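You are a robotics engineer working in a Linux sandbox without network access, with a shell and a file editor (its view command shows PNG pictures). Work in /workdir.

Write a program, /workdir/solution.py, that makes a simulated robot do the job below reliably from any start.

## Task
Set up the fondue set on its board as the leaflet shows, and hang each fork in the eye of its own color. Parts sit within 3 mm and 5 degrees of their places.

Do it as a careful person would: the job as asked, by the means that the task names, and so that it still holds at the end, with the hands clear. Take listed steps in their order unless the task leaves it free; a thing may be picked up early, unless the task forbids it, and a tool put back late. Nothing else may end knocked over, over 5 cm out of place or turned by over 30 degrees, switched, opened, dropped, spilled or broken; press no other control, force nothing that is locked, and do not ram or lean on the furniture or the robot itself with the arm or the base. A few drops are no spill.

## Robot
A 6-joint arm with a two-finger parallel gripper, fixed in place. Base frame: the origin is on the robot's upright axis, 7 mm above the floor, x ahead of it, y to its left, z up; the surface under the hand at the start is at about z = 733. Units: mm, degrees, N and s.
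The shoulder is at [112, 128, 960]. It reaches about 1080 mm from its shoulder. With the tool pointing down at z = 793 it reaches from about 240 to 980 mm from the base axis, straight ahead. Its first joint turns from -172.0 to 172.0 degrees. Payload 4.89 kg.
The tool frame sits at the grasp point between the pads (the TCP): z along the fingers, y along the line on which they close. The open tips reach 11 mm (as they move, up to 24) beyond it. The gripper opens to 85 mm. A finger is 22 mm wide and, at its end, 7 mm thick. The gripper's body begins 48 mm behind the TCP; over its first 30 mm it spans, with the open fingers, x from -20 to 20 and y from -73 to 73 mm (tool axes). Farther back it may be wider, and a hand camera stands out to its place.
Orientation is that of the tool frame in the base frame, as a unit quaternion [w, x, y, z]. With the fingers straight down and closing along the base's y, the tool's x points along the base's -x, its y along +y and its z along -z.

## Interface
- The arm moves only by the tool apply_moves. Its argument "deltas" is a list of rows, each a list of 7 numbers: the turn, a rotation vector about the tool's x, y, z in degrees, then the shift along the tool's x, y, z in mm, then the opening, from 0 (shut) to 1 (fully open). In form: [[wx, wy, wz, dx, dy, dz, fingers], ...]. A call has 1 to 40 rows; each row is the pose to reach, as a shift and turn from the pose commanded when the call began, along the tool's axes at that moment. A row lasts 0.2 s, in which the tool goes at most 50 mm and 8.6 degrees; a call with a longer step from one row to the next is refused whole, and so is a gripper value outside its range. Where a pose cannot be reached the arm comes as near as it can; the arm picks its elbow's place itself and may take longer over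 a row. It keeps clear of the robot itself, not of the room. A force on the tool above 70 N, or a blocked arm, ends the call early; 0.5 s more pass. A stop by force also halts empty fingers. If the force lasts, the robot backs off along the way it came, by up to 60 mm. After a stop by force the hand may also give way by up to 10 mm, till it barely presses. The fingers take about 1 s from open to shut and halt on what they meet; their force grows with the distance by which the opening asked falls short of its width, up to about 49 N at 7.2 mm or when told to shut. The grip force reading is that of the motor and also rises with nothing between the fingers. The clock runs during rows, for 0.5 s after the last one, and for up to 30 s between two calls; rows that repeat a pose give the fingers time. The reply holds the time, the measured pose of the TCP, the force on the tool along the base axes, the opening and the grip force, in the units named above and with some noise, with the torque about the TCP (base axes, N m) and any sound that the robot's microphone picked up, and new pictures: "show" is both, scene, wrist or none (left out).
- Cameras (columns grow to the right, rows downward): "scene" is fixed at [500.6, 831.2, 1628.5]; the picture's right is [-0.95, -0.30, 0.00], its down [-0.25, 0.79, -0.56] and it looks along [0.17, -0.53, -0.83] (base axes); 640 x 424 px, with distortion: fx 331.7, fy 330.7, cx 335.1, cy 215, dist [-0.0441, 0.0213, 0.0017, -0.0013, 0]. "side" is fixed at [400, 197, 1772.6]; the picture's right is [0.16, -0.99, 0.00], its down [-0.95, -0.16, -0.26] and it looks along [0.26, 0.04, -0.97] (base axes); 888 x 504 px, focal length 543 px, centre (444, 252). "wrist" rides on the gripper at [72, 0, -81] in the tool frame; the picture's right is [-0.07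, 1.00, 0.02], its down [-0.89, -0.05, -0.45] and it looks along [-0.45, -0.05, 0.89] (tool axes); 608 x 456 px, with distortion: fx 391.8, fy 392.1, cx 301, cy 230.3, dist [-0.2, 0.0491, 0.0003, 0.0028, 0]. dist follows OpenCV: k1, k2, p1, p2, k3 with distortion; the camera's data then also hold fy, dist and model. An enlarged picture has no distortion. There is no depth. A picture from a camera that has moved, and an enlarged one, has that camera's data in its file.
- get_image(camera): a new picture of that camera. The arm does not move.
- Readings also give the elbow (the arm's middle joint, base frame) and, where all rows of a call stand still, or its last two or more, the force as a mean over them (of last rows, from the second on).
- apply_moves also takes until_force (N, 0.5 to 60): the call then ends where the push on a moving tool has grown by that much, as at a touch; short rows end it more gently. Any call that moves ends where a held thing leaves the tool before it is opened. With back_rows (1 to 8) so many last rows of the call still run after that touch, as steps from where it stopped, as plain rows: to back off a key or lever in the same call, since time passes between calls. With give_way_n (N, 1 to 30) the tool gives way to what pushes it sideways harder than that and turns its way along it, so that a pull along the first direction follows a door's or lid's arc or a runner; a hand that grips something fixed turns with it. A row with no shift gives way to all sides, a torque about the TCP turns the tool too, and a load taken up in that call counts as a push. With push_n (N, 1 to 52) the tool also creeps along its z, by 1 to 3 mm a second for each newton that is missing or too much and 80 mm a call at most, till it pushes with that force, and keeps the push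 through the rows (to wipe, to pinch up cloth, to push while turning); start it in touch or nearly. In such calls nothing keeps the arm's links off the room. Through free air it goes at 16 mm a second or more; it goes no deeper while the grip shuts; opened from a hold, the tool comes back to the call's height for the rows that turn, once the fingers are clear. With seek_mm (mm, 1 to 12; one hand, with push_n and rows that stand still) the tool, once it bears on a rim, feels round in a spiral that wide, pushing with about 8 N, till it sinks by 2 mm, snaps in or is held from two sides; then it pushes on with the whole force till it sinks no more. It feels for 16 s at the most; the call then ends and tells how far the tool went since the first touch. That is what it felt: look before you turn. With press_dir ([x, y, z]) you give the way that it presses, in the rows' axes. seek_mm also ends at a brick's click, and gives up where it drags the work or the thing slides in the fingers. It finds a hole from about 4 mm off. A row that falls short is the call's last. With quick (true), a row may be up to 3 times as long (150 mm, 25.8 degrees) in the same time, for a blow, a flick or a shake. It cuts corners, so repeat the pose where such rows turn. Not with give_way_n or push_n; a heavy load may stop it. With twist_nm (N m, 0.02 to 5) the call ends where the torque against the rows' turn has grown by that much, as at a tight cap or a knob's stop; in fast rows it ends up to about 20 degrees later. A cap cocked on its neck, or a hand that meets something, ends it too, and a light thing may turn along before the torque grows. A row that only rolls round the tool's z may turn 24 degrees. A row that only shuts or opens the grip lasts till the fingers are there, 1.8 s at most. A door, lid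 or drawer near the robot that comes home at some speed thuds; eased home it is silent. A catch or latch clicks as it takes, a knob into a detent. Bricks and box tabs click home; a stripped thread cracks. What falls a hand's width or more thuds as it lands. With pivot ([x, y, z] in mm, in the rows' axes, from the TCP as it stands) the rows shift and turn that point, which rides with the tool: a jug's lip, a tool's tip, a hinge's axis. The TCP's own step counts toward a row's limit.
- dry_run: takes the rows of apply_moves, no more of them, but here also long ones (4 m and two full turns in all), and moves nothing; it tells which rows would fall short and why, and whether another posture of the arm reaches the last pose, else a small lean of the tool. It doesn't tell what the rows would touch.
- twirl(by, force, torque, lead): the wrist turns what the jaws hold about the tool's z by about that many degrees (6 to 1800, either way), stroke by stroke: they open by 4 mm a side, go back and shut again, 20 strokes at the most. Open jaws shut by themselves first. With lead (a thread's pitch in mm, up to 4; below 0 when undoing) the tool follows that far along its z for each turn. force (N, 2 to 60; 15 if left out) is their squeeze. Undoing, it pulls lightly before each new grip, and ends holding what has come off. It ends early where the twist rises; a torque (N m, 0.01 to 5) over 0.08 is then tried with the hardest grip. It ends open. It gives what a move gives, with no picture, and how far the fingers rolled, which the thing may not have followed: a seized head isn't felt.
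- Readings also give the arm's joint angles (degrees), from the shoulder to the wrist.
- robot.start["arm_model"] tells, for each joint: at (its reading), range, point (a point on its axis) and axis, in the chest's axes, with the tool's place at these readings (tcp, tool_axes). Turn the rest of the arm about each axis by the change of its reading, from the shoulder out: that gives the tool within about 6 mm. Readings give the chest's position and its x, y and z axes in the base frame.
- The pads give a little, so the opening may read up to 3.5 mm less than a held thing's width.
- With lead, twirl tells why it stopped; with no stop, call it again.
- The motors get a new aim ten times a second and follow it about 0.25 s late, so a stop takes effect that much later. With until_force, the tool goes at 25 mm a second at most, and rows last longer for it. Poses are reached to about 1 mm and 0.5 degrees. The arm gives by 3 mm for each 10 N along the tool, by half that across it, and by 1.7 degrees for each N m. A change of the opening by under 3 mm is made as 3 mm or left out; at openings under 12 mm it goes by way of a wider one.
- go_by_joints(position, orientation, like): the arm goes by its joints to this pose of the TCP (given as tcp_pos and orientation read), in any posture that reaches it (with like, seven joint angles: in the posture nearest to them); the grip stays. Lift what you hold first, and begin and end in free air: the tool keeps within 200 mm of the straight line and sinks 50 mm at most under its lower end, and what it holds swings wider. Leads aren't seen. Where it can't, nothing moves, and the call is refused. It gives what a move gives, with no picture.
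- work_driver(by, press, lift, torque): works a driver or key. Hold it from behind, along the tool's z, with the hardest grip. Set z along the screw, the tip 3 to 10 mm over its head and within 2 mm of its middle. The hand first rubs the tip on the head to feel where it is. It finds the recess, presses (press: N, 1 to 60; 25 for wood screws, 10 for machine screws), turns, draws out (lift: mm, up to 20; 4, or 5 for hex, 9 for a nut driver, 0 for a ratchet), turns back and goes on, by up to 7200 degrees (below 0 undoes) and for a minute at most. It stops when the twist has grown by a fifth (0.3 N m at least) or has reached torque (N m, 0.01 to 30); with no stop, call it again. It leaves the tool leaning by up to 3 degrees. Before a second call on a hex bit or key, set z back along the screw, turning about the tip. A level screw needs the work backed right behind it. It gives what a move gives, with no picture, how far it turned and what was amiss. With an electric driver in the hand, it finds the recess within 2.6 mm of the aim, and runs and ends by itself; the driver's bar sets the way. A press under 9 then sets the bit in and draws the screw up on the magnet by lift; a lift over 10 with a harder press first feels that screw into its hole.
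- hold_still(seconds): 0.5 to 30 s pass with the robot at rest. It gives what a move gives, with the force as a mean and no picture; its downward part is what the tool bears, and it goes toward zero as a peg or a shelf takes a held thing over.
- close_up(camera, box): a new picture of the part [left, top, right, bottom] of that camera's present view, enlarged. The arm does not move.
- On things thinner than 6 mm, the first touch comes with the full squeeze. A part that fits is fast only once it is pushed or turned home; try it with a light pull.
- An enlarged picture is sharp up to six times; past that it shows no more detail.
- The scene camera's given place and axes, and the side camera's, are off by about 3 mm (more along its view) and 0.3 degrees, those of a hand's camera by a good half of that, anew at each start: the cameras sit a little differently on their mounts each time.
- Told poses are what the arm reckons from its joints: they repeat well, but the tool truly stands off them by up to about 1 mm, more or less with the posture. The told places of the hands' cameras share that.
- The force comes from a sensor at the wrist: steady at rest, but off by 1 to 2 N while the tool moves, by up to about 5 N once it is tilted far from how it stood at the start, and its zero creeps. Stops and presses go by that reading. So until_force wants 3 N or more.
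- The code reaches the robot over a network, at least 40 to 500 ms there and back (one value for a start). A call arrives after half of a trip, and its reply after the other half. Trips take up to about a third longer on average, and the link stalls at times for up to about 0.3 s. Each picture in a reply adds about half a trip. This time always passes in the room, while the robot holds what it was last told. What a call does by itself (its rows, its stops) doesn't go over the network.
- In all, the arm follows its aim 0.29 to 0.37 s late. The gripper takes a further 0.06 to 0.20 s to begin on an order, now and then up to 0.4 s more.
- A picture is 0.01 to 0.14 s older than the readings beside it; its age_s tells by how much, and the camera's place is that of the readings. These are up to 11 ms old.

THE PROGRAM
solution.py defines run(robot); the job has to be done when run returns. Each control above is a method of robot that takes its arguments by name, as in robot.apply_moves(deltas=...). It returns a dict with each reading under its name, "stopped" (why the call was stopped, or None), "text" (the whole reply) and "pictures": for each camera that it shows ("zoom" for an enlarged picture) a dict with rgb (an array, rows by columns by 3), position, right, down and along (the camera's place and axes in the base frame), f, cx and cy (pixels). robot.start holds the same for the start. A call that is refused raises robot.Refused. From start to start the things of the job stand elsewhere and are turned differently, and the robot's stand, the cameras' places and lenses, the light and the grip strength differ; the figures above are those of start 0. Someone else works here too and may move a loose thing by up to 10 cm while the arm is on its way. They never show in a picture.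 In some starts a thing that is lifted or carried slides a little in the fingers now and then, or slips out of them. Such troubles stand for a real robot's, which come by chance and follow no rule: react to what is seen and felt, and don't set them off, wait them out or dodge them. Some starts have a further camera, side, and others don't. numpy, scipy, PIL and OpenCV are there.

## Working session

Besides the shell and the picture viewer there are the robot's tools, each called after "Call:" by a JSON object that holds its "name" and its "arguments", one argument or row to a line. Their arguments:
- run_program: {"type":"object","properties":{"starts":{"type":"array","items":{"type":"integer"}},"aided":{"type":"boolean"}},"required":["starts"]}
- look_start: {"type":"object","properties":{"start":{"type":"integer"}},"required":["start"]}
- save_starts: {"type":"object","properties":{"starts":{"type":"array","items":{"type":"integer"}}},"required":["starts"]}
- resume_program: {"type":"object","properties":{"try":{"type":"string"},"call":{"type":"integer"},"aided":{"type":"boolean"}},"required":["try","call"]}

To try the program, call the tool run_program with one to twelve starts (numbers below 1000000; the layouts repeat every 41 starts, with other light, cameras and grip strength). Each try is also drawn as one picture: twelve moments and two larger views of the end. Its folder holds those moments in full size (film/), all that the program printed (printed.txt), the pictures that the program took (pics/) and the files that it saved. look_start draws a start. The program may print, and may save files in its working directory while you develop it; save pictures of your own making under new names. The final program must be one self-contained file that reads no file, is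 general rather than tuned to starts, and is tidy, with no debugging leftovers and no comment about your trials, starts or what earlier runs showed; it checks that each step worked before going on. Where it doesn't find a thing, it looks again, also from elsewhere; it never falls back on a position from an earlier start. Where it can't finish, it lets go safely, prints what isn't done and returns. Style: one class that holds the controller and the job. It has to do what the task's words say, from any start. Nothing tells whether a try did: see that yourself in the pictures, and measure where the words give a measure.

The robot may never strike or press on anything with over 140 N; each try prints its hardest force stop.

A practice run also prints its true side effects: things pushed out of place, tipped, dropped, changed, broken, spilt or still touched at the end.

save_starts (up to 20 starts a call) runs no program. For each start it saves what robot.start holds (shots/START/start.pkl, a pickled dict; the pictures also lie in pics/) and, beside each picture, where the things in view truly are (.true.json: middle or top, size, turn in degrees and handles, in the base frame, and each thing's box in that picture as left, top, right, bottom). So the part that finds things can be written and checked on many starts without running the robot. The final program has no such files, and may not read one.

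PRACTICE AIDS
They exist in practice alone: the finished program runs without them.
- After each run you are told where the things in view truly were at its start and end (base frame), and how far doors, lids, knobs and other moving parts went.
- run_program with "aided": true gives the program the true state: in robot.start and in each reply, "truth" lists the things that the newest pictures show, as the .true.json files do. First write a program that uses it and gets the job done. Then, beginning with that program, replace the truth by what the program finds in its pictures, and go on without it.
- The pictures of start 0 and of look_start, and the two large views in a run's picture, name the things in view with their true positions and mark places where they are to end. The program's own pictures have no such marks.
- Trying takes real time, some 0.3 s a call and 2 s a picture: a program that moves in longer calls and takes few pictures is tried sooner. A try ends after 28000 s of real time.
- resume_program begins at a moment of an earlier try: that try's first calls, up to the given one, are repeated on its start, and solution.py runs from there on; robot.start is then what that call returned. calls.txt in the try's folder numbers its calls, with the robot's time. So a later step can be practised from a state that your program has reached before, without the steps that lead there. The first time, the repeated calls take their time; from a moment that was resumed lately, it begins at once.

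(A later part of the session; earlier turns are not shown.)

Call:
{"name": "run_program", "arguments": {
  "starts": [1053,1054,1055,1056,1057,1058,1059,1060,1061,1062]
}}

```text
start 1053: the program ran to its end; ended at 1121 s after 465 calls; force stops 0; side effects: none; picture: runs/041_start1053/film.png
truly, at the start (base frame, mm): fondue board middle [737.0, 193.0, 791.0], turned -86.0 degrees; burner cup middle [593.0, 190.0, 750.0], turned 127.0 degrees; burner cover middle [525.0, 234.0, 745.0], turned 89.0 degrees; stand leg middle [699.0, -241.0, 779.0], turned 142.0 degrees; stand leg middle [722.0, -211.0, 779.0], turned 142.0 degrees; stand leg middle [746.0, -181.0, 779.0], turned 142.0 degrees; stand ring middle [774.0, -27.0, 744.0], turned 59.0 degrees; fondue pot middle [774.0, 534.0, 766.0], turned 169.0 degrees; pot lid middle [587.0, -35.0, 755.0], turned -158.0 degrees; green fondue fork middle [593.0, 354.0, 757.0], turned -72.0 degrees; red fondue fork middle [588.0, 464.0, 757.0], turned -96.0 degrees; blue fondue fork middle [591.0, 397.0, 757.0], turned -86.0 degrees; yellow fondue fork middle [593.0, 426.0, 757.0], turned -85.0 degrees; fork rest middle [570.0, 416.0, 746.0], turned -86.0 degrees
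truly, at the end (base frame, mm): fondue board middle [737.0, 194.0, 791.0], turned -86.0 degrees; burner cup middle [734.0, 232.0, 765.0], turned 127.0 degrees; burner cover middle [734.0, 232.0, 780.0], turned 104.0 degrees; stand leg middle [783.0, 235.0, 789.0], turned -176.0 degrees; stand leg middle [707.0, 272.0, 789.0], turned 124.0 degrees; stand leg middle [713.0, 187.0, 789.0], turned 64.0 degrees; stand ring middle [735.0, 231.0, 827.0], turned 104.0 degrees; fondue pot middle [722.0, 259.0, 858.0], turned -66.0 degrees; pot lid middle [734.0, 231.0, 898.0], turned -128.0 degrees; green fondue fork middle [760.0, 102.0, 830.0], turned 94.0 degrees; red fondue fork middle [693.0, 97.0, 830.0], turned 94.0 degrees; blue fondue fork middle [795.0, 105.0, 830.0], turned 94.0 degrees; yellow fondue fork middle [727.0, 100.0, 830.0], turned 94.0 degrees
leg: nothing bears it where it should sit
The fondue set is set up.

start 1054: the program ran to its end; ended at 900 s after 429 calls; force stops 0; side effects: none; picture: runs/041_start1054/film.png
truly, at the start (base frame, mm): fondue board middle [719.0, 218.0, 786.0], turned -108.0 degrees; burner cup middle [534.0, 58.0, 744.0], turned -164.0 degrees; burner cover middle [552.0, 269.0, 739.0], turned -51.0 degrees; stand leg middle [748.0, -156.0, 774.0], turned 78.0 degrees; stand leg middle [787.0, -153.0, 774.0], turned 78.0 degrees; stand leg middle [825.0, -161.0, 774.0], turned 78.0 degrees; stand ring middle [751.0, 5.0, 738.0], turned -97.0 degrees; fondue pot middle [826.0, 486.0, 761.0], turned 98.0 degrees; pot lid middle [580.0, 504.0, 749.0], turned 115.0 degrees; green fondue fork middle [591.0, -61.0, 752.0], turned -97.0 degrees; red fondue fork middle [593.0, -96.0, 752.0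], turned -90.0 degrees; blue fondue fork middle [587.0, -16.0, 752.0], turned -85.0 degrees; yellow fondue fork middle [599.0, -151.0, 752.0], turned -85.0 degrees; fork rest middle [573.0, -85.0, 740.0], turned -85.0 degrees; leg rack middle [787.0, -153.0, 741.0], turned -12.0 degrees
truly, at the end (base frame, mm): fondue board middle [722.0, 219.0, 786.0], turned -108.0 degrees; burner cup middle [734.0, 256.0, 759.0], turned -178.0 degrees; burner cover middle [734.0, 256.0, 774.0], turned -50.0 degrees; stand leg middle [782.0, 241.0, 784.0], turned 163.0 degrees; stand leg middle [723.0, 306.0, 784.0], turned 102.0 degrees; stand leg middle [696.0, 222.0, 784.0], turned 44.0 degrees; stand ring middle [734.0, 257.0, 823.0], turned -98.0 degrees; fondue pot middle [733.0, 287.0, 855.0], turned -89.0 degrees; pot lid middle [734.0, 257.0, 896.0], turned 115.0 degrees; green fondue fork middle [710.0, 124.0, 826.0], turned 73.0 degrees; red fondue fork middle [644.0, 145.0, 826.0], turned 73.0 degrees; blue fondue fork middle [743.0, 113.0, 826.0], turned 73.0 degrees; yellow fondue fork middle [677.0, 133.0, 826.0], turned 73.0 degrees; fork rest middle [573.0, -85.0, 740.0], turned -85.0 degrees
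ring: it no longer lies where it was seen
The fondue set is set up.

start 1055: the program ran to its end; ended at 963 s after 380 calls; force stops 0; side effects: none; picture: runs/041_start1055/film.png
truly, at the start (base frame, mm): fondue board middle [786.0, 316.0, 799.0], turned 82.0 degrees; burner cup middle [584.0, 202.0, 757.0], turned -79.0 degrees; burner cover middle [604.0, 373.0, 752.0], turned -4.0 degrees; stand leg middle [783.0, -34.0, 787.0], turned 65.0 degrees; stand leg middle [818.0, -50.0, 787.0], turned 65.0 degrees; stand leg middle [853.0, -67.0, 787.0], turned 65.0 degrees; stand ring middle [854.0, 60.0, 751.0], turned -28.0 degrees; fondue pot middle [813.0, 583.0, 774.0], turned 153.0 degrees; pot lid middle [637.0, 584.0, 762.0], turned 133.0 degrees; green fondue fork middle [674.0, 79.0, 765.0], turned -106.0 degrees; red fondue fork middle [675.0, 46.0, 765.0], turned -97.0 degrees; blue fondue fork middle [665.0, -43.0, 765.0], turned -110.0 degrees; yellow fondue fork middle [674.0, 5.0, 765.0], turned -101.0 degrees; fork rest middle [653.0, 26.0, 754.0], turned -97.0 degrees; leg rack middle [818.0, -50.0, 754.0], turned -25.0 degrees
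truly, at the end (base frame, mm): fondue board middle [786.0, 316.0, 799.0], turned 82.0 degrees; burner cup middle [780.0, 278.0, 772.0], turned -33.0 degrees; burner cover middle [780.0, 278.0, 788.0], turned -4.0 degrees; stand leg middle [731.0, 285.0, 797.0], turned 172.0 degrees; stand leg middle [799.0, 232.0, 797.0], turned 112.0 degrees; stand leg middle [811.0, 318.0, 797.0], turned 52.0 degrees; stand ring middle [780.0, 278.0, 836.0], turned 2.0 degrees; fondue pot middle [787.0, 248.0, 867.0], turned 100.0 degrees; pot lid middle [781.0, 278.0, 908.0], turned 132.0 degrees; green fondue fork middle [782.0, 412.0, 839.0], turned 82.0 degrees; red fondue fork middle [850.0, 402.0, 839.0], turned 82.0 degrees; blue fondue fork middle [748.0, 417.0, 839.0], turned 82.0 degrees; yellow fondue fork middle [816.0, 407.0, 839.0], turned 82.0 degrees; fork rest middle [653.0, 26.0, 754.0], turned -97.0 degrees
The fondue set is set up.

start 1056: the program ran to its end; ended at 855 s after 395 calls; force stops 0; side effects: none; picture: runs/041_start1056/film.png
truly, at the start (base frame, mm): fondue board middle [532.0, -303.0, 792.0], turned -124.0 degrees; burner cup middle [350.0, -205.0, 749.0], turned -139.0 degrees; burner cover middle [443.0, -162.0, 744.0], turned 119.0 degrees; stand leg middle [242.0, -520.0, 780.0], turned 15.0 degrees; stand leg middle [252.0, -558.0, 780.0], turned 15.0 degrees; stand leg middle [262.0, -595.0, 780.0], turned 15.0 degrees; stand ring middle [408.0, -482.0, 744.0], turned -127.0 degrees; fondue pot middle [220.0, -373.0, 766.0], turned -3.0 degrees; pot lid middle [600.0, -16.0, 755.0], turned -99.0 degrees; green fondue fork middle [711.0, -145.0, 755.0], turned -21.0 degrees; red fondue fork middle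 [750.0, -160.0, 755.0], turned -21.0 degrees; blue fondue fork middle [789.0, -175.0, 755.0], turned -21.0 degrees; yellow fondue fork middle [835.0, -187.0, 755.0], turned -18.0 degrees; leg rack middle [252.0, -558.0, 747.0], turned -75.0 degrees
truly, at the end (base frame, mm): fondue board middle [534.0, -303.0, 792.0], turned -124.0 degrees; burner cup middle [555.0, -272.0, 765.0], turned -109.0 degrees; burner cover middle [555.0, -272.0, 780.0], turned 119.0 degrees; stand leg middle [597.0, -300.0, 790.0], turned -34.0 degrees; stand leg middle [559.0, -221.0, 790.0], turned 85.0 degrees; stand leg middle [510.0, -294.0, 790.0], turned 26.0 degrees; stand ring middle [555.0, -271.0, 829.0], turned -83.0 degrees; fondue pot middle [564.0, -241.0, 860.0], turned -105.0 degrees; pot lid middle [556.0, -272.0, 902.0], turned -114.0 degrees; green fondue fork middle [495.0, -392.0, 832.0], turned 56.0 degrees; red fondue fork middle [438.0, -353.0, 832.0], turned 55.0 degrees; blue fondue fork middle [524.0, -412.0, 832.0], turned 56.0 degrees; yellow fondue fork middle [466.0, -372.0, 832.0], turned 56.0 degrees
The fondue set is set up.

start 1057: the program ran to its end; ended at 934 s after 409 calls; force stops 0; side effects: none; picture: runs/041_start1057/film.png
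truly, at the start (base frame, mm): fondue board middle [858.0, 276.0, 800.0], turned -77.0 degrees; burner cup middle [918.0, 458.0, 756.0], turned -87.0 degrees; burner cover middle [647.0, 290.0, 751.0], turned -80.0 degrees; stand leg middle [856.0, -87.0, 787.0], turned 76.0 degrees; stand leg middle [894.0, -97.0, 787.0], turned 76.0 degrees; stand leg middle [932.0, -107.0, 787.0], turned 76.0 degrees; stand ring middle [898.0, 25.0, 750.0], turned -176.0 degrees; fondue pot middle [869.0, 598.0, 773.0], turned 62.0 degrees; pot lid middle [722.0, 543.0, 761.0], turned 97.0 degrees; green fondue fork middle [712.0, -9.0, 762.0], turned -89.0 degrees; red fondue fork middle [707.0, -60.0, 762.0], turned -76.0 degrees; blue fondue fork middle [716.0, 60.0, 762.0], turned -84.0 degrees; yellow fondue fork middle [700.0, 19.0, 762.0], turned -93.0 degrees
truly, at the end (base frame, mm): fondue board middle [858.0, 276.0, 800.0], turned -77.0 degrees; burner cup middle [850.0, 315.0, 772.0], turned -87.0 degrees; burner cover middle [850.0, 315.0, 787.0], turned -80.0 degrees; stand leg middle [900.0, 326.0, 798.0], turned 13.0 degrees; stand leg middle [815.0, 353.0, 798.0], turned 133.0 degrees; stand leg middle [834.0, 266.0, 798.0], turned 73.0 degrees; stand ring middle [850.0, 316.0, 837.0], turned -160.0 degrees; fondue pot middle [832.0, 342.0, 869.0], turned -57.0 degrees; pot lid middle [849.0, 315.0, 911.0], turned 97.0 degrees; green fondue fork middle [897.0, 186.0, 840.0], turned 103.0 degrees; red fondue fork middle [827.0, 171.0, 840.0], turned 103.0 degrees; blue fondue fork middle [932.0, 194.0, 840.0], turned 102.0 degrees; yellow fondue fork middle [861.0, 178.0, 840.0], turned 103.0 degrees
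The fondue set is set up.

start 1058: the program ran to its end; ended at 1600 s after 666 calls; force stops 0; side effects: none; picture: runs/041_start1058/film.png
truly, at the start (base frame, mm): fondue board middle [782.0, 364.0, 791.0], turned -160.0 degrees; burner cup middle [609.0, 352.0, 749.0], turned -24.0 degrees; burner cover middle [733.0, 155.0, 744.0], turned 27.0 degrees; stand leg middle [789.0, -4.0, 779.0], turned 124.0 degrees; stand leg middle [820.0, 18.0, 779.0], turned 124.0 degrees; stand leg middle [852.0, 39.0, 779.0], turned -59.0 degrees; stand ring middle [693.0, -147.0, 744.0], turned 1.0 degrees; fondue pot middle [607.0, 640.0, 766.0], turned -96.0 degrees; pot lid middle [845.0, 564.0, 755.0], turned 174.0 degrees; green fondue fork middle [613.0, 90.0, 757.0], turned -86.0 degrees; red fondue fork middle [604.0, -52.0, 757.0], turned -81.0 degrees; blue fondue fork middle [593.0, 47.0, 757.0], turned -105.0 degrees; yellow fondue fork middle [612.0, -7.0, 757.0], turned -94.0 degrees; fork rest middle [600.0, 23.0, 746.0], turned -86.0 degrees; leg rack middle [820.0, 18.0, 746.0], turned 34.0 degrees
truly, at the end (base frame, mm): fondue board middle [782.0, 365.0, 791.0], turned -160.0 degrees; burner cup middle [818.0, 378.0, 765.0], turned 66.0 degrees; burner cover middle [818.0, 378.0, 780.0], turned 42.0 degrees; stand leg middle [835.0, 331.0, 789.0], turned 110.0 degrees; stand leg middle [849.0, 415.0, 789.0], turned 50.0 degrees; stand leg middle [769.0, 386.0, 789.0], turned -10.0 degrees; stand ring middle [817.0, 377.0, 827.0], turned 31.0 degrees; fondue pot middle [842.0, 396.0, 858.0], turned -140.0 degrees; pot lid middle [818.0, 378.0, 899.0], turned 174.0 degrees; green fondue fork middle [700.0, 316.0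, 830.0], turned -162.0 degrees; red fondue fork middle [604.0, -52.0, 757.0], turned -81.0 degrees; blue fondue fork middle [712.0, 285.0, 830.0], turned -160.0 degrees; yellow fondue fork middle [612.0, -7.0, 757.0], turned -94.0 degrees
leg: it has slipped out of the fingers
pot: it has slipped out of the fingers
green fork: it has slipped out of the fingers
Giving up: the yellow fork was not found
Drawing back: the arm fell short
Not done: yellow fork, red fork

start 1059: the program ran to its end; ended at 1139 s after 426 calls; force stops 0; side effects: none; picture: runs/041_start1059/film.png
truly, at the start (base frame, mm): fondue board middle [717.0, 276.0, 792.0], turned -90.0 degrees; burner cup middle [538.0, 289.0, 751.0], turned 69.0 degrees; burner cover middle [568.0, 185.0, 746.0], turned 115.0 degrees; stand leg middle [844.0, -93.0, 780.0], turned 68.0 degrees; stand leg middle [878.0, -107.0, 780.0], turned 68.0 degrees; stand leg middle [913.0, -120.0, 780.0], turned 68.0 degrees; stand ring middle [793.0, 35.0, 746.0], turned 82.0 degrees; fondue pot middle [704.0, 572.0, 767.0], turned -92.0 degrees; pot lid middle [523.0, 591.0, 756.0], turned 47.0 degrees; green fondue fork middle [637.0, -22.0, 759.0], turned -66.0 degrees; red fondue fork middle [651.0, -52.0, 759.0], turned -71.0 degrees; blue fondue fork middle [634.0, 5.0, 759.0], turned -73.0 degrees; yellow fondue fork middle [651.0, -124.0, 759.0], turned -55.0 degrees; fork rest middle [630.0, -57.0, 748.0], turned -76.0 degrees
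truly, at the end (base frame, mm): fondue board middle [717.0, 276.0, 792.0], turned -90.0 degrees; burner cup middle [718.0, 313.0, 766.0], turned 71.0 degrees; burner cover middle [717.0, 313.0, 780.0], turned 130.0 degrees; stand leg middle [766.0, 313.0, 790.0], turned 180.0 degrees; stand leg middle [694.0, 355.0, 790.0], turned 120.0 degrees; stand leg middle [693.0, 271.0, 790.0], turned 60.0 degrees; stand ring middle [717.0, 313.0, 827.0], turned 98.0 degrees; fondue pot middle [708.0, 341.0, 857.0], turned -70.0 degrees; pot lid middle [718.0, 312.0, 896.0], turned 2.0 degrees; green fondue fork middle [733.0, 184.0, 830.0], turned 89.0 degrees; red fondue fork middle [667.0, 186.0, 830.0], turned 90.0 degrees; blue fondue fork middle [767.0, 185.0, 830.0], turned 90.0 degrees; yellow fondue fork middle [700.0, 185.0, 830.0], turned 90.0 degrees
cup: it has slipped out of the fingers
leg: it has slipped out of the fingers
The fondue set is set up.

start 1060: the program ran to its end; ended at 834 s after 381 calls; force stops 0; side effects: none; picture: runs/041_start1060/film.png
truly, at the start (base frame, mm): fondue board middle [712.0, 269.0, 786.0], turned 92.0 degrees; burner cup middle [553.0, 341.0, 745.0], turned 124.0 degrees; burner cover middle [534.0, 186.0, 740.0], turned -44.0 degrees; stand leg middle [805.0, -55.0, 774.0], turned 92.0 degrees; stand leg middle [843.0, -54.0, 774.0], turned 92.0 degrees; stand leg middle [881.0, -52.0, 774.0], turned 92.0 degrees; stand ring middle [760.0, 70.0, 739.0], turned -17.0 degrees; fondue pot middle [851.0, 637.0, 762.0], turned -57.0 degrees; pot lid middle [604.0, 541.0, 750.0], turned 112.0 degrees; green fondue fork middle [640.0, -54.0, 751.0], turned -66.0 degrees; red fondue fork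 middle [621.0, 35.0, 751.0], turned -74.0 degrees; blue fondue fork middle [609.0, 82.0, 751.0], turned -75.0 degrees; yellow fondue fork middle [631.0, -2.0, 751.0], turned -75.0 degrees; fork rest middle [606.0, 14.0, 741.0], turned -75.0 degrees
truly, at the end (base frame, mm): fondue board middle [712.0, 269.0, 786.0], turned 92.0 degrees; burner cup middle [714.0, 232.0, 760.0], turned 108.0 degrees; burner cover middle [713.0, 232.0, 775.0], turned 16.0 degrees; stand leg middle [665.0, 230.0, 785.0], turned -178.0 degrees; stand leg middle [739.0, 190.0, 785.0], turned 122.0 degrees; stand leg middle [736.0, 275.0, 785.0], turned 62.0 degrees; stand ring middle [714.0, 232.0, 822.0], turned 14.0 degrees; fondue pot middle [724.0, 204.0, 853.0], turned 111.0 degrees; pot lid middle [714.0, 232.0, 893.0], turned 112.0 degrees; green fondue fork middle [692.0, 361.0, 825.0], turned 92.0 degrees; red fondue fork middle [760.0, 364.0, 825.0], turned 92.0 degrees; blue fondue fork middle [658.0, 360.0, 825.0], turned 92.0 degrees; yellow fondue fork middle [726.0, 362.0, 825.0], turned 92.0 degrees; fork rest middle [606.0, 14.0, 741.0], turned -75.0 degrees
The fondue set is set up.

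start 1061: the program ran to its end; ended at 953 s after 398 calls; force stops 0; side effects: none; picture: runs/041_start1061/film.png
truly, at the start (base frame, mm): fondue board middle [720.0, 202.0, 797.0], turned -74.0 degrees; burner cup middle [535.0, 258.0, 755.0], turned 164.0 degrees; burner cover middle [541.0, 129.0, 750.0], turned 76.0 degrees; stand leg middle [730.0, -172.0, 785.0], turned 98.0 degrees; stand leg middle [768.0, -167.0, 785.0], turned 98.0 degrees; stand leg middle [805.0, -162.0, 785.0], turned 98.0 degrees; stand ring middle [804.0, -28.0, 750.0], turned -86.0 degrees; fondue pot middle [615.0, 507.0, 772.0], turned -173.0 degrees; pot lid middle [784.0, 480.0, 761.0], turned 90.0 degrees; green fondue fork middle [621.0, -53.0, 764.0], turned -103.0 degrees; red fondue fork middle [609.0, -115.0, 764.0], turned -96.0 degrees; blue fondue fork middle [640.0, 14.0, 764.0], turned -103.0 degrees; yellow fondue fork middle [631.0, -26.0, 764.0], turned -103.0 degrees; fork rest middle [607.0, -42.0, 752.0], turned -103.0 degrees; leg rack middle [768.0, -167.0, 752.0], turned 8.0 degrees
truly, at the end (base frame, mm): fondue board middle [720.0, 202.0, 797.0], turned -74.0 degrees; burner cup middle [709.0, 238.0, 770.0], turned 164.0 degrees; burner cover middle [710.0, 238.0, 785.0], turned 77.0 degrees; stand leg middle [757.0, 252.0, 795.0], turned 16.0 degrees; stand leg middle [673.0, 272.0, 795.0], turned 136.0 degrees; stand leg middle [698.0, 191.0, 795.0], turned 76.0 degrees; stand ring middle [710.0, 238.0, 833.0], turned -56.0 degrees; fondue pot middle [692.0, 264.0, 864.0], turned -53.0 degrees; pot lid middle [709.0, 239.0, 904.0], turned 90.0 degrees; green fondue fork middle [762.0, 118.0, 836.0], turned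 106.0 degrees; red fondue fork middle [696.0, 98.0, 836.0], turned 106.0 degrees; blue fondue fork middle [795.0, 127.0, 836.0], turned 106.0 degrees; yellow fondue fork middle [730.0, 109.0, 836.0], turned 106.0 degrees; fork rest middle [607.0, -42.0, 752.0], turned -103.0 degrees
The fondue set is set up.

start 1062: the program ran to its end; ended at 818 s after 385 calls; force stops 0; side effects: none; picture: runs/041_start1062/film.png
truly, at the start (base frame, mm): fondue board middle [871.0, 100.0, 803.0], turned -69.0 degrees; burner cup middle [702.0, 315.0, 762.0], turned -84.0 degrees; burner cover middle [686.0, 214.0, 757.0], turned -81.0 degrees; stand leg middle [806.0, -265.0, 791.0], turned 117.0 degrees; stand leg middle [839.0, -248.0, 791.0], turned 117.0 degrees; stand leg middle [873.0, -231.0, 791.0], turned 117.0 degrees; stand ring middle [884.0, -123.0, 757.0], turned 149.0 degrees; fondue pot middle [779.0, 465.0, 778.0], turned -100.0 degrees; pot lid middle [945.0, 355.0, 767.0], turned -72.0 degrees; green fondue fork middle [731.0, -69.0, 768.0], turned -99.0 degrees; red fondue fork middle [721.0, -116.0, 768.0], turned -94.0 degrees; blue fondue fork middle [716.0, -151.0, 768.0], turned -101.0 degrees; yellow fondue fork middle [703.0, -193.0, 768.0], turned -100.0 degrees; fork rest middle [696.0, -127.0, 758.0], turned -100.0 degrees
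truly, at the end (base frame, mm): fondue board middle [871.0, 100.0, 803.0], turned -69.0 degrees; burner cup middle [857.0, 135.0, 777.0], turned -148.0 degrees; burner cover middle [857.0, 134.0, 792.0], turned -81.0 degrees; stand leg middle [902.0, 152.0, 801.0], turned 21.0 degrees; stand leg middle [819.0, 165.0, 801.0], turned 140.0 degrees; stand leg middle [849.0, 86.0, 801.0], turned 81.0 degrees; stand ring middle [857.0, 135.0, 839.0], turned 149.0 degrees; fondue pot middle [838.0, 157.0, 869.0], turned -49.0 degrees; pot lid middle [857.0, 134.0, 909.0], turned -72.0 degrees; green fondue fork middle [920.0, 21.0, 841.0], turned 111.0 degrees; red fondue fork middle [857.0, -4.0, 841.0], turned 111.0 degrees; blue fondue fork middle [951.0, 33.0, 841.0], turned 111.0 degrees; yellow fondue fork middle [888.0, 8.0, 841.0], turned 111.0 degrees
The fondue set is set up.
```

```bash
cd /workdir && md5sum solution.py dev/sol_040.py && ls runs/041_start1058 runs/041_start1058/pics | head -100 && cat runs/041_start1058/printed.txt && wc -l src/*
```

```text
e8290a38cb5a6d87eee313751a219c04  solution.py
e8290a38cb5a6d87eee313751a219c04  dev/sol_040.py
runs/041_start1058:
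calls.txt
film
film.png
pics
printed.txt
solution.py

runs/041_start1058/pics:
000_scene.json
000_scene.png
000_side.json
000_side.png
000_wrist.json
000_wrist.png
001_scene.json
001_scene.png
002_side.json
002_side.png
005_zoom.json
005_zoom.png
008_zoom.json
008_zoom.png
010_zoom.json
010_zoom.png
013_wrist.json
013_wrist.png
015_wrist.json
015_wrist.png
018_wrist.json
018_wrist.png
020_wrist.json
020_wrist.png
023_wrist.json
023_wrist.png
025_wrist.json
025_wrist.png
028_wrist.json
028_wrist.png
030_wrist.json
030_wrist.png
033_wrist.json
033_wrist.png
034_zoom.json
034_zoom.png
035_zoom.json
035_zoom.png
036_scene.json
036_scene.png
037_side.json
037_side.png
040_zoom.json
040_zoom.png
042_zoom.json
042_zoom.png
045_zoom.json
045_zoom.png
059_zoom.json
059_zoom.png
060_zoom.json
060_zoom.png
061_zoom.json
061_zoom.png
069_zoom.json
069_zoom.png
071_zoom.json
071_zoom.png
074_zoom.json
074_zoom.png
076_zoom.json
076_zoom.png
079_zoom.json
079_zoom.png
089_zoom.json
089_zoom.png
090_zoom.json
090_zoom.png
092_zoom.json
092_zoom.png
099_zoom.json
099_zoom.png
101_zoom.json
101_zoom.png
104_zoom.json
104_zoom.png
106_zoom.json
106_zoom.png
108_zoom.json
108_zoom.png
121_zoom.json
121_zoom.png
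122_zoom.json
122_zoom.png
123_zoom.json
123_zoom.png
133_zoom.json
133_zoom.png
136_zoom.json
136_zoom.png
138_zoom.json
leg: it has slipped out of the fingers
pot: it has slipped out of the fingers
green fork: it has slipped out of the fingers
Giving up: the yellow fork was not found
Drawing back: the arm fell short
Not done: yellow fork, red fork
   111 src/0_head.py
   125 src/1_arm.py
   126 src/2_cam.py
   131 src/3_shapes.py
   191 src/4_fit.py
   239 src/5_search.py
   353 src/6_plan.py
   370 src/7_look.py
   430 src/8_job.py
     3 src/9_run.py
  2079 total
```

View /workdir/runs/041_start1058/film.png

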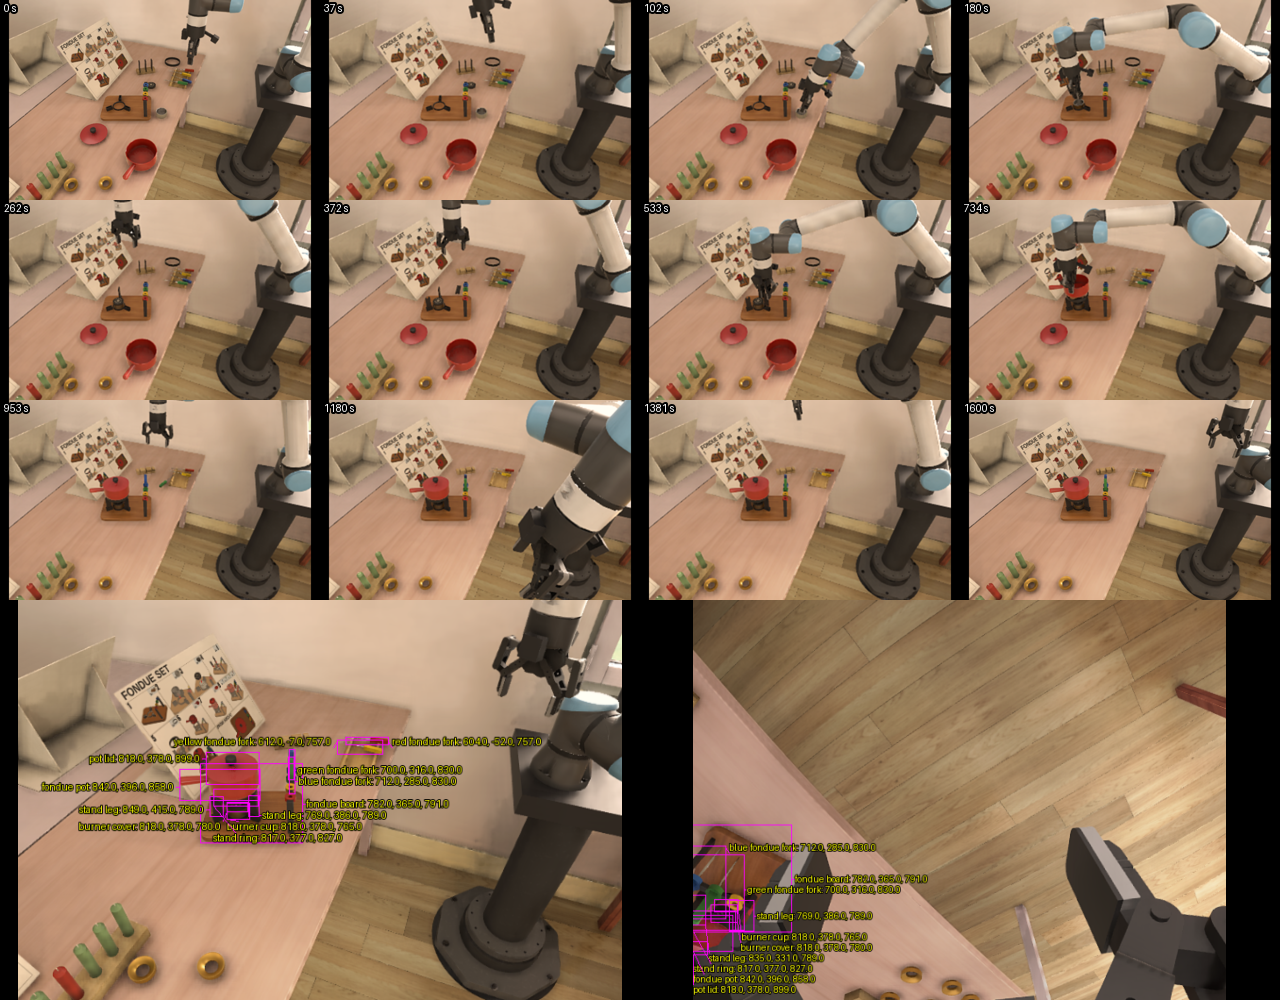

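```bash
cd /workdir && cat src/0_head.py src/3_shapes.py src/4_fit.py
```

```text
"""Sets up the fondue set on its board and hangs each fork in the eye of its colour.

Poses are 4 x 4 matrices in the base frame (mm). The shapes of the parts are given at their
nominal size; the size of the set at hand is measured on the board.
"""
import itertools
from types import SimpleNamespace as Record

import cv2
import numpy as np
from scipy import ndimage
from scipy.spatial import cKDTree
from scipy.spatial.transform import Rotation

X, Y, Z = np.eye(3)


class FondueJob:
    """The arm's controller, the search for the parts in pictures, and the job itself."""

    FULL_GAP = 85.0
    HOVER = 55.0                            # height from which the hand comes down on a part
    POISE = 35.0                            # height over its seat at which a held part is looked at
    ROUND = ("cup", "cover", "ring", "lid")
    SLIM = ("leg", "fork")
    SEARCH_ORDER = ("lid", "pot", "ring", "blue fork", "green fork", "yellow fork", "red fork",
                    "cover", "leg", "cup")

    def __init__(self, robot):
        self.robot = robot
        self.setbacks = (RuntimeError, ValueError, robot.Refused)   # worth another try
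        self.arm = self.read_arm(robot.start)
        self.note(robot.start)
        self.aim, self.opening = self.tool.copy(), self.FULL_GAP
        pictures = robot.start["pictures"]
        self.mount = self.inverse(self.tool) @ self.camera_pose(pictures["wrist"])
        self.trim = {camera: np.eye(4) for camera in pictures}
        self.fixed = [camera for camera in pictures if camera != "wrist"]
        self.shapes = self.all_shapes()
        self.surfaces = self.all_surfaces()
        self.scale, self.table = 0.96, 738.0        # rough until the board is measured
        self.board = self.leaflet = self.held = self.hold = self.grip = None
        self.colours, self.scenery = self.COLOURS, np.zeros((0, 3))
        self.overviews = []                         # the latest views of the whole work area
        self.decoys = []                            # poses at which a part was sought in vain
        self.bad_picks = []                         # poses of the hand at which a grip failed
        self.emptied = []                           # pieces of rack and rest whose parts are gone
        self.borders, self.fences = [], []          # planes round the table, and before walls
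        self.leeway = 0                             # taken off the margins of rack, rest and walls
        self.random = np.random.default_rng(0)
        self.seats = self.all_seats()
        self.parts = [Record(kind=seat.kind, pose=None, missed=None, placed=False, fallen=False,
                             laid=False) for seat in self.seats]

    # ------------------------------------------------------------------ poses

    @staticmethod
    def pose(position=(0, 0, 0), *turns):
        """The pose at a position, turned by rotation vectors (degrees) about its own axes."""
        result = np.eye(4)
        result[:3, 3] = position
        for turn in turns:
            result[:3, :3] = result[:3, :3] @ cv2.Rodrigues(np.radians(turn, dtype=float))[0]
        return result

    @classmethod
    def turn(cls, *turns):
        return cls.pose((0, 0, 0), *turns)

    @staticmethod
    def shifted(pose, shift):
        result = pose.copy()
        result[:3, 3] += shift
        return result

    @staticmethod
    def inverse(pose):
        return np.linalg.inv(pose)

    @staticmethod
    def apply(pose, points):
        return np.asarray(points, float) @ pose[:3, :3].T + pose[:3, 3]

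    @classmethod
    def step(cls, start, end):
        """The turn (degrees) and the shift from one pose to another, in the first one's axes."""
        change = cls.inverse(start) @ end
        return Rotation.from_matrix(change[:3, :3]).as_rotvec(degrees=True), change[:3, 3]

    @classmethod
    def between(cls, start, end, share):
        turn, shift = cls.step(start, end)
        return start @ cls.pose(shift * share, turn * share)

    @staticmethod
    def heading(vector):
        return np.degrees(np.arctan2(vector[1], vector[0]))

    @staticmethod
    def direction(degrees):
        angle = np.radians(degrees)
        return np.stack([np.cos(angle), np.sin(angle), np.zeros_like(angle)], -1)

    @staticmethod
    def wrapped(angle, period=360):
        return (angle + period / 2) % period - period / 2

    @staticmethod
    def angle(a, b):
        return np.degrees(np.arccos(np.clip(np.dot(a, b), -1, 1)))

    # ------------------------------------------------------------------ shapes

    HUES = {"red": (358, 24, 0.22), "yellow": (45, 17, 0.44), "green": (122, 48, 0.22),
            "blue": (222, 40, 0.2), "wood": (24, 22, 0.3)}  # hue, its spread, least saturation
    SHADES = {"black": (0.55, 0.38), "dark": (0.75, 0.5), "grey": (0, 0.15),
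              "light": (0.55, 0.8)}                         # brightness of no and of full match
    TONES = (None, "dark", "steel", "vivid", *HUES)

    @classmethod
    def loft(cls, rings, tone, creases=()):
        """A surface of quads through rings of corners; creases are rings that show as lines."""
        count, around = np.shape(rings)[:2]
        index = np.arange(count * around).reshape(count, around)
        onward = np.roll(index, -1, 1)
        faces = np.stack([index[:-1], onward[:-1], onward[1:], index[1:]], -1).reshape(-1, 4)
        level = np.stack([index[1:-1], onward[1:-1], index[1:-1], index[:-2]], -1).reshape(-1, 4)
        upright = np.stack([onward[:-1], onward[1:], index[:-1], onward[:-1]], -1).reshape(-1, 4)
        return Record(corners=np.reshape(rings, (-1, 3)), faces=faces, edges=np.r_[level, upright],
                      tones=np.full(len(faces), cls.TONES.index(tone)),
                      creases=np.r_[np.isin(level[:, 0] // around, creases),
                                    np.zeros(len(upright), bool)])

    @classmethod
    def lathe(cls, profile, tone, at=np.eye(4), sides=48, creases=()):
        """A round body from its (radius, height) profile."""
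        circle = cls.direction(np.arange(sides) * 360 / sides)
        return cls.loft([cls.apply(at, r * circle + z * Z) for r, z in profile], tone, creases)

    @classmethod
    def block(cls, profile, tone, at=np.eye(4)):
        """A square body from its (half length, half width, height) profile."""
        square = np.array([(1, 1, 1), (-1, 1, 1), (-1, -1, 1), (1, -1, 1)])
        profile = [(0, 0, profile[0][2]), *profile, (0, 0, profile[-1][2])]
        return cls.loft([cls.apply(at, square * ring) for ring in profile], tone)

    @staticmethod
    def joined(*pieces):
        corners = np.cumsum([0] + [len(piece.corners) for piece in pieces])
        faces = np.cumsum([0] + [len(piece.faces) for piece in pieces])
        return Record(
            corners=np.concatenate([piece.corners for piece in pieces]),
            faces=np.concatenate([piece.faces + c for piece, c in zip(pieces, corners)]),
            edges=np.concatenate([piece.edges + (c, c, f, f)
                                  for piece, c, f in zip(pieces, corners, faces)]),
            tones=np.concatenate([piece.tones for piece in pieces]),
            creases=np.concatenate([piece.creases for piece in pieces]))

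    COLOURS = ("blue", "green", "yellow", "red")
    SEAT = np.array([-40.0, 0, 0])          # the burner's axis, on the board
    SOCKETS = (90, 210, 330)                # directions of the legs' sockets from that axis
    EYES = [np.array([98.0, y, 116]) for y in (54, 18, -18, -54)]

    @classmethod
    def socket(cls, angle, height):
        return cls.pose(cls.SEAT + 52 * cls.direction(angle) + height * Z, angle * Z)

    @classmethod
    def board_shape(cls, eye_colours):
        seat = [(29, 16), (32, 16), (32, 22.3), (28.8, 22.3), (27.75, 20.8), (27.75, 16), (29, 16)]
        eye = [(8, -10), (13, -10), (13, 0), (6.5, 0), (5.2, -1.3), (5.2, -10), (8, -10)]
        return cls.joined(
            cls.lathe(seat, "dark", cls.pose(cls.SEAT)),
            *(cls.block([(15.35, 6.38, z) for z in (16, 26, 36)], "dark", cls.socket(angle, 0))
              for angle in cls.SOCKETS),
            *(cls.lathe(eye, colour, cls.pose(place), 24)
              for colour, place in zip(eye_colours, cls.EYES)),
            *(cls.block([(7.8, 3.8, z) for z in range(16, 117, 20)], "dark", cls.pose((98, y, 0)))
              for y in (-73, 73)))

    @classmethod
    def tines_shape(cls):
        tine = [(0, -93), (0.5, -93), (0.8, -76), (0, -76)]
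        return cls.joined(*(cls.lathe(tine, "steel", cls.pose(x * X), 6) for x in (-2.6, 2.6)))

    @classmethod
    def fork_shape(cls, colour):
        """A fork with its handle up; the origin is at the handle's shoulder."""
        shaft = [(0, -71), (1.45, -71), (1.45, -15), (4, -7), (4, 0), (0, 0)]
        return cls.joined(
            cls.block([(6.5, 6.5, 0), (6.5, 6.5, 27), (6.5, 6.5, 54), (4.5, 4.5, 57)], colour),
            cls.lathe(shaft, "steel", sides=12), cls.tines_shape())

    @classmethod
    def leg_shape(cls):
        horn = [[(12, 2.9, z), (x, 2.9, z), (x, -2.9, z), (12, -2.9, z)]
                for x, z in ((2.8, 71.5), (2.8, 75), (6.2, 80))] + [[(9, 0, 80)] * 4]
        plate = [(11, 2, 0)] + [(12, 2.9, z) for z in np.linspace(1.5, 71.5, 8)]
        return cls.joined(cls.block(plate, "dark"), cls.loft(horn, "dark"),
                          cls.loft(np.multiply(horn, (-1, -1, 1)), "dark"))

    @classmethod
    def pads_shape(cls):
        """The rubber faces of the open fingers, in the tool's frame."""
        profile = [(half, 0.65, z) for half, z in ((11.2, -26.4), (11.2, -9), (11.2, 8.5),
                                                   (10.3, 10.6), (8.2, 11.45))]
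        return cls.joined(*(cls.block(profile, "dark", cls.pose(y * Y)) for y in (43.65, -43.65)))

    @classmethod
    def all_shapes(cls):
        cup = [(0, 0), (25, 0), (27, 2), (27, 28), (25.2, 28), (24, 26.8), (24, 3), (0, 3)]
        cover = [(0, 0), (21.8, 0), (23.3, 3), (23.3, 7), (27, 7), (27, 15.5), (25.5, 17),
                 (7.5, 17)]
        spot = [(0, 17), (7.5, 17), (7.5, 17.1), (0, 17.1)]
        ring = [(52, 0), (53, 0), (54, 1.5), (54, 16), (51.2, 16), (50, 14.5), (50, 1.5), (51, 0),
                (52, 0)]
        bowl = [(0, 0), (47, 0), (49.3, 5), (55, 5), (60, 14), (60.5, 60.5), (59.6, 62),
                (57.7, 62), (56.5, 60), (56, 12), (0, 10)]
        handle = cls.lathe([(0, 0), (7.8, 0), (10.5, 61.3), (7, 65), (0, 65)], "red",
                           cls.pose((60, 0, 44), 82 * Y), 16)
        lid = [(0, 0), (54, 0), (56.3, 7), (62, 7), (62, 9.5), (30, 15.5), (0, 17)]
        knob = [(0, 17), (7, 17), (7, 22.5), (12.9, 26.5), (12.9, 36.5), (10, 39), (0, 39)]
        sheet = cls.turn(60 * X)
        return {
            "board": cls.board_shape(["vivid"] * 4),
            "leaflet": cls.joined(
                cls.block([(46, 33, 0), (46, 33, 0.1)], "dark", sheet @ cls.pose((103, 48, 0))),
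                cls.lathe([(0, 0), (18, 0), (18, 0.1), (0, 0.1)], "red",
                          sheet @ cls.pose((-106, 72, 0)), 16)),
            "cup": cls.lathe(cup, "steel", creases=(3, 5)),
            "cover": cls.joined(cls.lathe(cover, "dark"), cls.lathe(spot, "steel", sides=24)),
            "ring": cls.lathe(ring, "dark"),
            "pot": cls.joined(cls.lathe(bowl, "red", creases=(5,)), handle),
            "handle": handle,
            "lid": cls.joined(cls.lathe(lid, "red"), cls.lathe(knob, "dark", sides=24)),
            "leg": cls.leg_shape(),
            "tines": cls.tines_shape(),
            "pads": cls.pads_shape(),
            "slot": cls.joined(*(cls.block([(18, 5, 0), (18, 5, 17)], "wood", cls.pose(y * Y))
                                 for y in (-8.5, 8.5))),
            **{f"{colour} fork": cls.fork_shape(colour) for colour in cls.COLOURS}}

    # ------------------------------------------------------------------ fitting shapes to views

    def tone_map(self, view, tone):
        """How well each pixel of a view matches a tone, from 0 to 1."""
        if tone not in view.maps:
            smooth = cv2.GaussianBlur(view.rgb.astype(np.float32), (0, 0), 0.8)
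            hue, saturation, value = cv2.split(cv2.cvtColor(smooth, cv2.COLOR_RGB2HSV))
            level = max(float(np.percentile(value[::4, ::4], 65)), 40)
            if tone == "rgb":
                result = smooth / level
            elif tone == "vivid":
                result = np.max([self.tone_map(view, colour) for colour in self.COLOURS], 0)
            elif tone == "edge":
                slope = np.linalg.norm(np.gradient(smooth / level, axis=(0, 1)), axis=(0, 3))
                width = int(2 * view.lens[0, 0] / abs(view.pose[2, 3] - self.table)) | 1
                result = np.clip(cv2.dilate(slope, np.ones((width, width))) / 0.05 - 0.3, 0, 1)
            elif tone in self.SHADES:
                if tone == "dark":              # on wood, the parts stand out by being dull
                    value = value * (1 + saturation)
                    level = max(float(np.percentile(value[::4, ::4], 65)), 40)
                around = cv2.blur(cv2.dilate(cv2.blur(value, (5, 5)), np.ones((61, 61))), (61, 61))
                share = value / np.clip(around, 0.6 * level, 1.1 * level)
                none, full = self.SHADES[tone]
                result = (np.clip((share - none) / (full - none), 0, 1)
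                          * np.clip((0.55 - saturation) / 0.2, 0, 1))
            else:
                middle, width, least = self.HUES[tone]
                result = (np.clip(3 - 3 * np.abs(self.wrapped(hue - middle)) / width, 0, 1)
                          * np.clip((saturation - least) / 0.15, 0, 1)
                          * np.clip((value * saturation / level - 0.08) / 0.08, 0, 1))
            view.maps[tone] = result.astype(np.float32)
        return view.maps[tone]

    def paint(self, view, camera, bodies):
        """A picture of the bodies, given as (shape, corners), with a number for each tone."""
        polygons, depths, tones = [], [], []
        size = np.array(view.usable.shape[::-1])
        for shape, corners in bodies:
            flat = self.project(view, corners, camera)[shape.faces]
            local = self.apply(self.inverse(camera), corners)[shape.faces]
            shown = (self.facing(flat) & (local[..., 2].min(1) > 10)
                     & np.all((flat.max(1) > 0) & (flat.min(1) < size), 1))
            polygons.extend((flat[shown] * 16).round().astype(np.int32))
            depths.extend(np.linalg.norm(local[shown].mean(1), axis=1))
            tones.extend(shape.tones[shown].tolist())
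        labels = np.zeros(view.usable.shape, np.uint8)
        for i in np.argsort(depths)[::-1]:
            cv2.fillConvexPoly(labels, polygons[i], tones[i], cv2.LINE_8, 4)
        return labels

    @staticmethod
    def facing(quads):
        a, b = quads[:, 2] - quads[:, 0], quads[:, 3] - quads[:, 1]
        return a[:, 0] * b[:, 1] - a[:, 1] * b[:, 0] < -1e-6

    def outline(self, view, camera, shape, corners, others):
        """Points along the visible outline of a shape, with their outward normals."""
        flat = self.project(view, corners, camera)
        front = self.facing(flat[shape.faces])
        left, right = front[shape.edges[:, 2]], front[shape.edges[:, 3]]
        chosen = (left != right) | (shape.creases & left)
        ends = np.where(left[:, None], shape.edges[:, :2], shape.edges[:, 1::-1])[chosen]
        spans = flat[ends[:, 1]] - flat[ends[:, 0]]
        lengths = np.minimum(np.linalg.norm(spans, axis=1), 2000)
        total = np.cumsum(lengths)
        spacing = np.clip(lengths.sum() / 300, 1.5, 5)
        marks = np.arange(spacing / 2, lengths.sum() - 1e-3, spacing)
        edge = np.searchsorted(total, marks)
        share = (1 - (total[edge] - marks) / lengths[edge])[:, None]
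        ends = ends[edge]
        points = corners[ends[:, 0]] * (1 - share) + corners[ends[:, 1]] * share
        pixels = self.project(view, points, camera)
        normals = spans[edge, ::-1] * (-1, 1) / np.linalg.norm(spans[edge], axis=1, keepdims=True)
        tones = shape.tones[shape.edges[chosen, 2]][edge]
        labels = self.paint(view, camera, [(shape, corners), *others])
        keep = self.sample(labels, (pixels - 1.2 * normals).round()) == tones
        for offset in (2, 3.5):
            keep &= (shape.creases[chosen][edge]
                     | (self.sample(labels, (pixels + offset * normals).round()) != tones))
        if self.board is not None:
            keep &= ~self.behind_board(camera[:3, 3], points)
        for offset in (-4, 4):
            keep &= self.sample(view.usable, (pixels + offset * normals).round()) > 0
        return Record(ends=ends[keep], share=share[keep], pixels=pixels[keep],
                      normals=normals[keep], tones=tones[keep], spacing=spacing)

    def behind_board(self, eye, points):
        """Which points the board's edge hides from an eye."""
        depths = self.table + 16 * self.scale - points[:, 2:]
        crossings = points + (eye - points) * depths / (eye[2] - points[:, 2:])
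        return (depths[:, 0] > 5) & self.on_board(crossings)

    def find_edges(self, view, line, reach):
        """For each point of an outline: how far off the picture's edge lies, and its strength."""
        steps = np.arange(-int(reach) - 4, int(reach) + 5)
        spots = line.pixels[:, None] + steps[:, None] * line.normals[:, None]
        along = line.normals[:, None, ::-1] * (1.2, -1.2)
        colours = sum(self.sample(self.tone_map(view, "rgb"), spots + side * along)
                      for side in (-1, 0, 1)) / 3
        slope = np.gradient(colours, axis=1)
        strength = np.linalg.norm(slope, axis=2)
        weight = np.ones_like(strength)
        for index in np.unique(line.tones):
            rows, tone = line.tones == index, self.TONES[index]
            if tone == "dark":
                strength[rows] = np.maximum(np.gradient(colours[rows].max(2), axis=1), 0) * 1.5
            elif tone != "steel":
                match = self.sample(self.tone_map(view, tone), spots[rows])
                weight[rows] = np.clip(0.1 + np.roll(match, 2, 1)
                                       - 0.7 * np.roll(match, -3, 1), 0.02, 1)
        usable = ndimage.minimum_filter1d(self.sample(view.usable, spots.round()), 7, axis=1)
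        before, after = np.roll(strength, 1, 1), np.roll(strength, -1, 1)
        peaks = (strength >= before) & (strength > after) & (np.abs(steps) <= reach) & (usable > 0)
        rated = strength * weight * peaks
        best = np.arange(len(spots)), np.argmax(np.sqrt(rated) * np.exp(-(steps / reach) ** 2), 1)
        curve = np.maximum(2 * strength[best] - before[best] - after[best], 1e-6)
        fraction = np.clip((after[best] - before[best]) / (2 * curve), -0.5, 0.5)
        return steps[best[1]] + fraction, rated[best]

    def adjust(self, views, shape, model, spread, reaches, others=()):
        """Finds the numbers with which a model's outline lies on the edges in the views.

        The model turns the numbers into the shape's corners and the cameras' poses. The numbers
        are expected within spread of zero, and edges are sought over the reaches (mm) in turn.
        """
        spread = np.asarray(spread, float)
        basis = np.diag(spread)[spread > 0]
        state = np.zeros(len(basis))
        nothing = Record(values=0 * spread, support=0.0, supports=[0.0] * len(views),
                         seen=[0.0] * len(views))

        def offsets(state):
            corners, cameras = model(state @ basis)
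            return np.concatenate([
                np.sum((self.project(view, corners[line.ends[:, 0]] * (1 - line.share)
                                     + corners[line.ends[:, 1]] * line.share, camera)
                        - line.pixels) * line.normals, 1)
                for view, camera, line in zip(views, cameras, lines)])

        for reach in reaches:
            corners, cameras = model(state @ basis)
            lines = [self.outline(view, camera, shape, corners, others)
                     for view, camera in zip(views, cameras)]
            counts = [len(line.pixels) for line in lines]
            if sum(counts) < 12:
                return nothing
            sizes = [max(self.pixel_size(view, corners.mean(0)), 0.04) for view in views]
            found, strength = np.concatenate(
                [self.find_edges(view, line, np.clip(reach / size, 2.5, 60))
                 for view, line, size in zip(views, lines, sizes) if len(line.pixels)], axis=1)
            size = np.repeat(sizes, counts)
            trust = (np.clip(strength / 0.05 - 0.1, 0, 1)       # a view's points err together
                     * np.minimum(30 / np.repeat(counts, counts), 1))
            probe = offsets(state)
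            slopes = np.stack([offsets(state + 1e-3 * unit) - probe
                               for unit in np.eye(len(state))], 1) / 1e-3
            change = np.zeros_like(state)
            for slack in (1, 0.6, 0.4, 0.3, 0.25):
                misfit = found - slopes @ change
                weight = trust / (1 + (misfit / np.maximum(slack * reach / size, 0.7)) ** 2) ** 2
                weighted = slopes.T * weight / (1 + 0.15 / size) ** 2
                normal = weighted @ slopes + np.eye(len(state))
                change = np.linalg.solve(normal, weighted @ found - state)
            state = state + change
        good = (np.abs(found - slopes @ change) < 0.8 + 0.3 / size) & (strength > 0.02)
        return Record(values=state @ basis, support=good.mean(),
                      supports=[part.mean() if len(part) else 0.0
                                for part in np.split(good, np.cumsum(counts)[:-1])],
                      seen=[len(line.pixels) * line.spacing * size
                            for line, size in zip(lines, sizes)])

    def body(self, kind, pose):
        shape = self.shapes[kind]
        return shape, self.apply(pose, shape.corners * self.scale)

    def fit(self, views, kind, pose, spread, reaches, others=(), axes=None):
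        """Refines a part's pose by shifts and turns, within spread, along the given axes."""
        if axes is None:
            axes = self.pose(pose[:3, 3])
        local = self.inverse(axes) @ pose

        def moved(values):
            return axes @ self.pose(values[:3], values[3:]) @ local

        def model(values):
            return self.body(kind, moved(values))[1], [view.pose for view in views]

        result = self.adjust(views, self.shapes[kind], model, spread, reaches, others)
        result.pose = moved(result.values)
        return result
```

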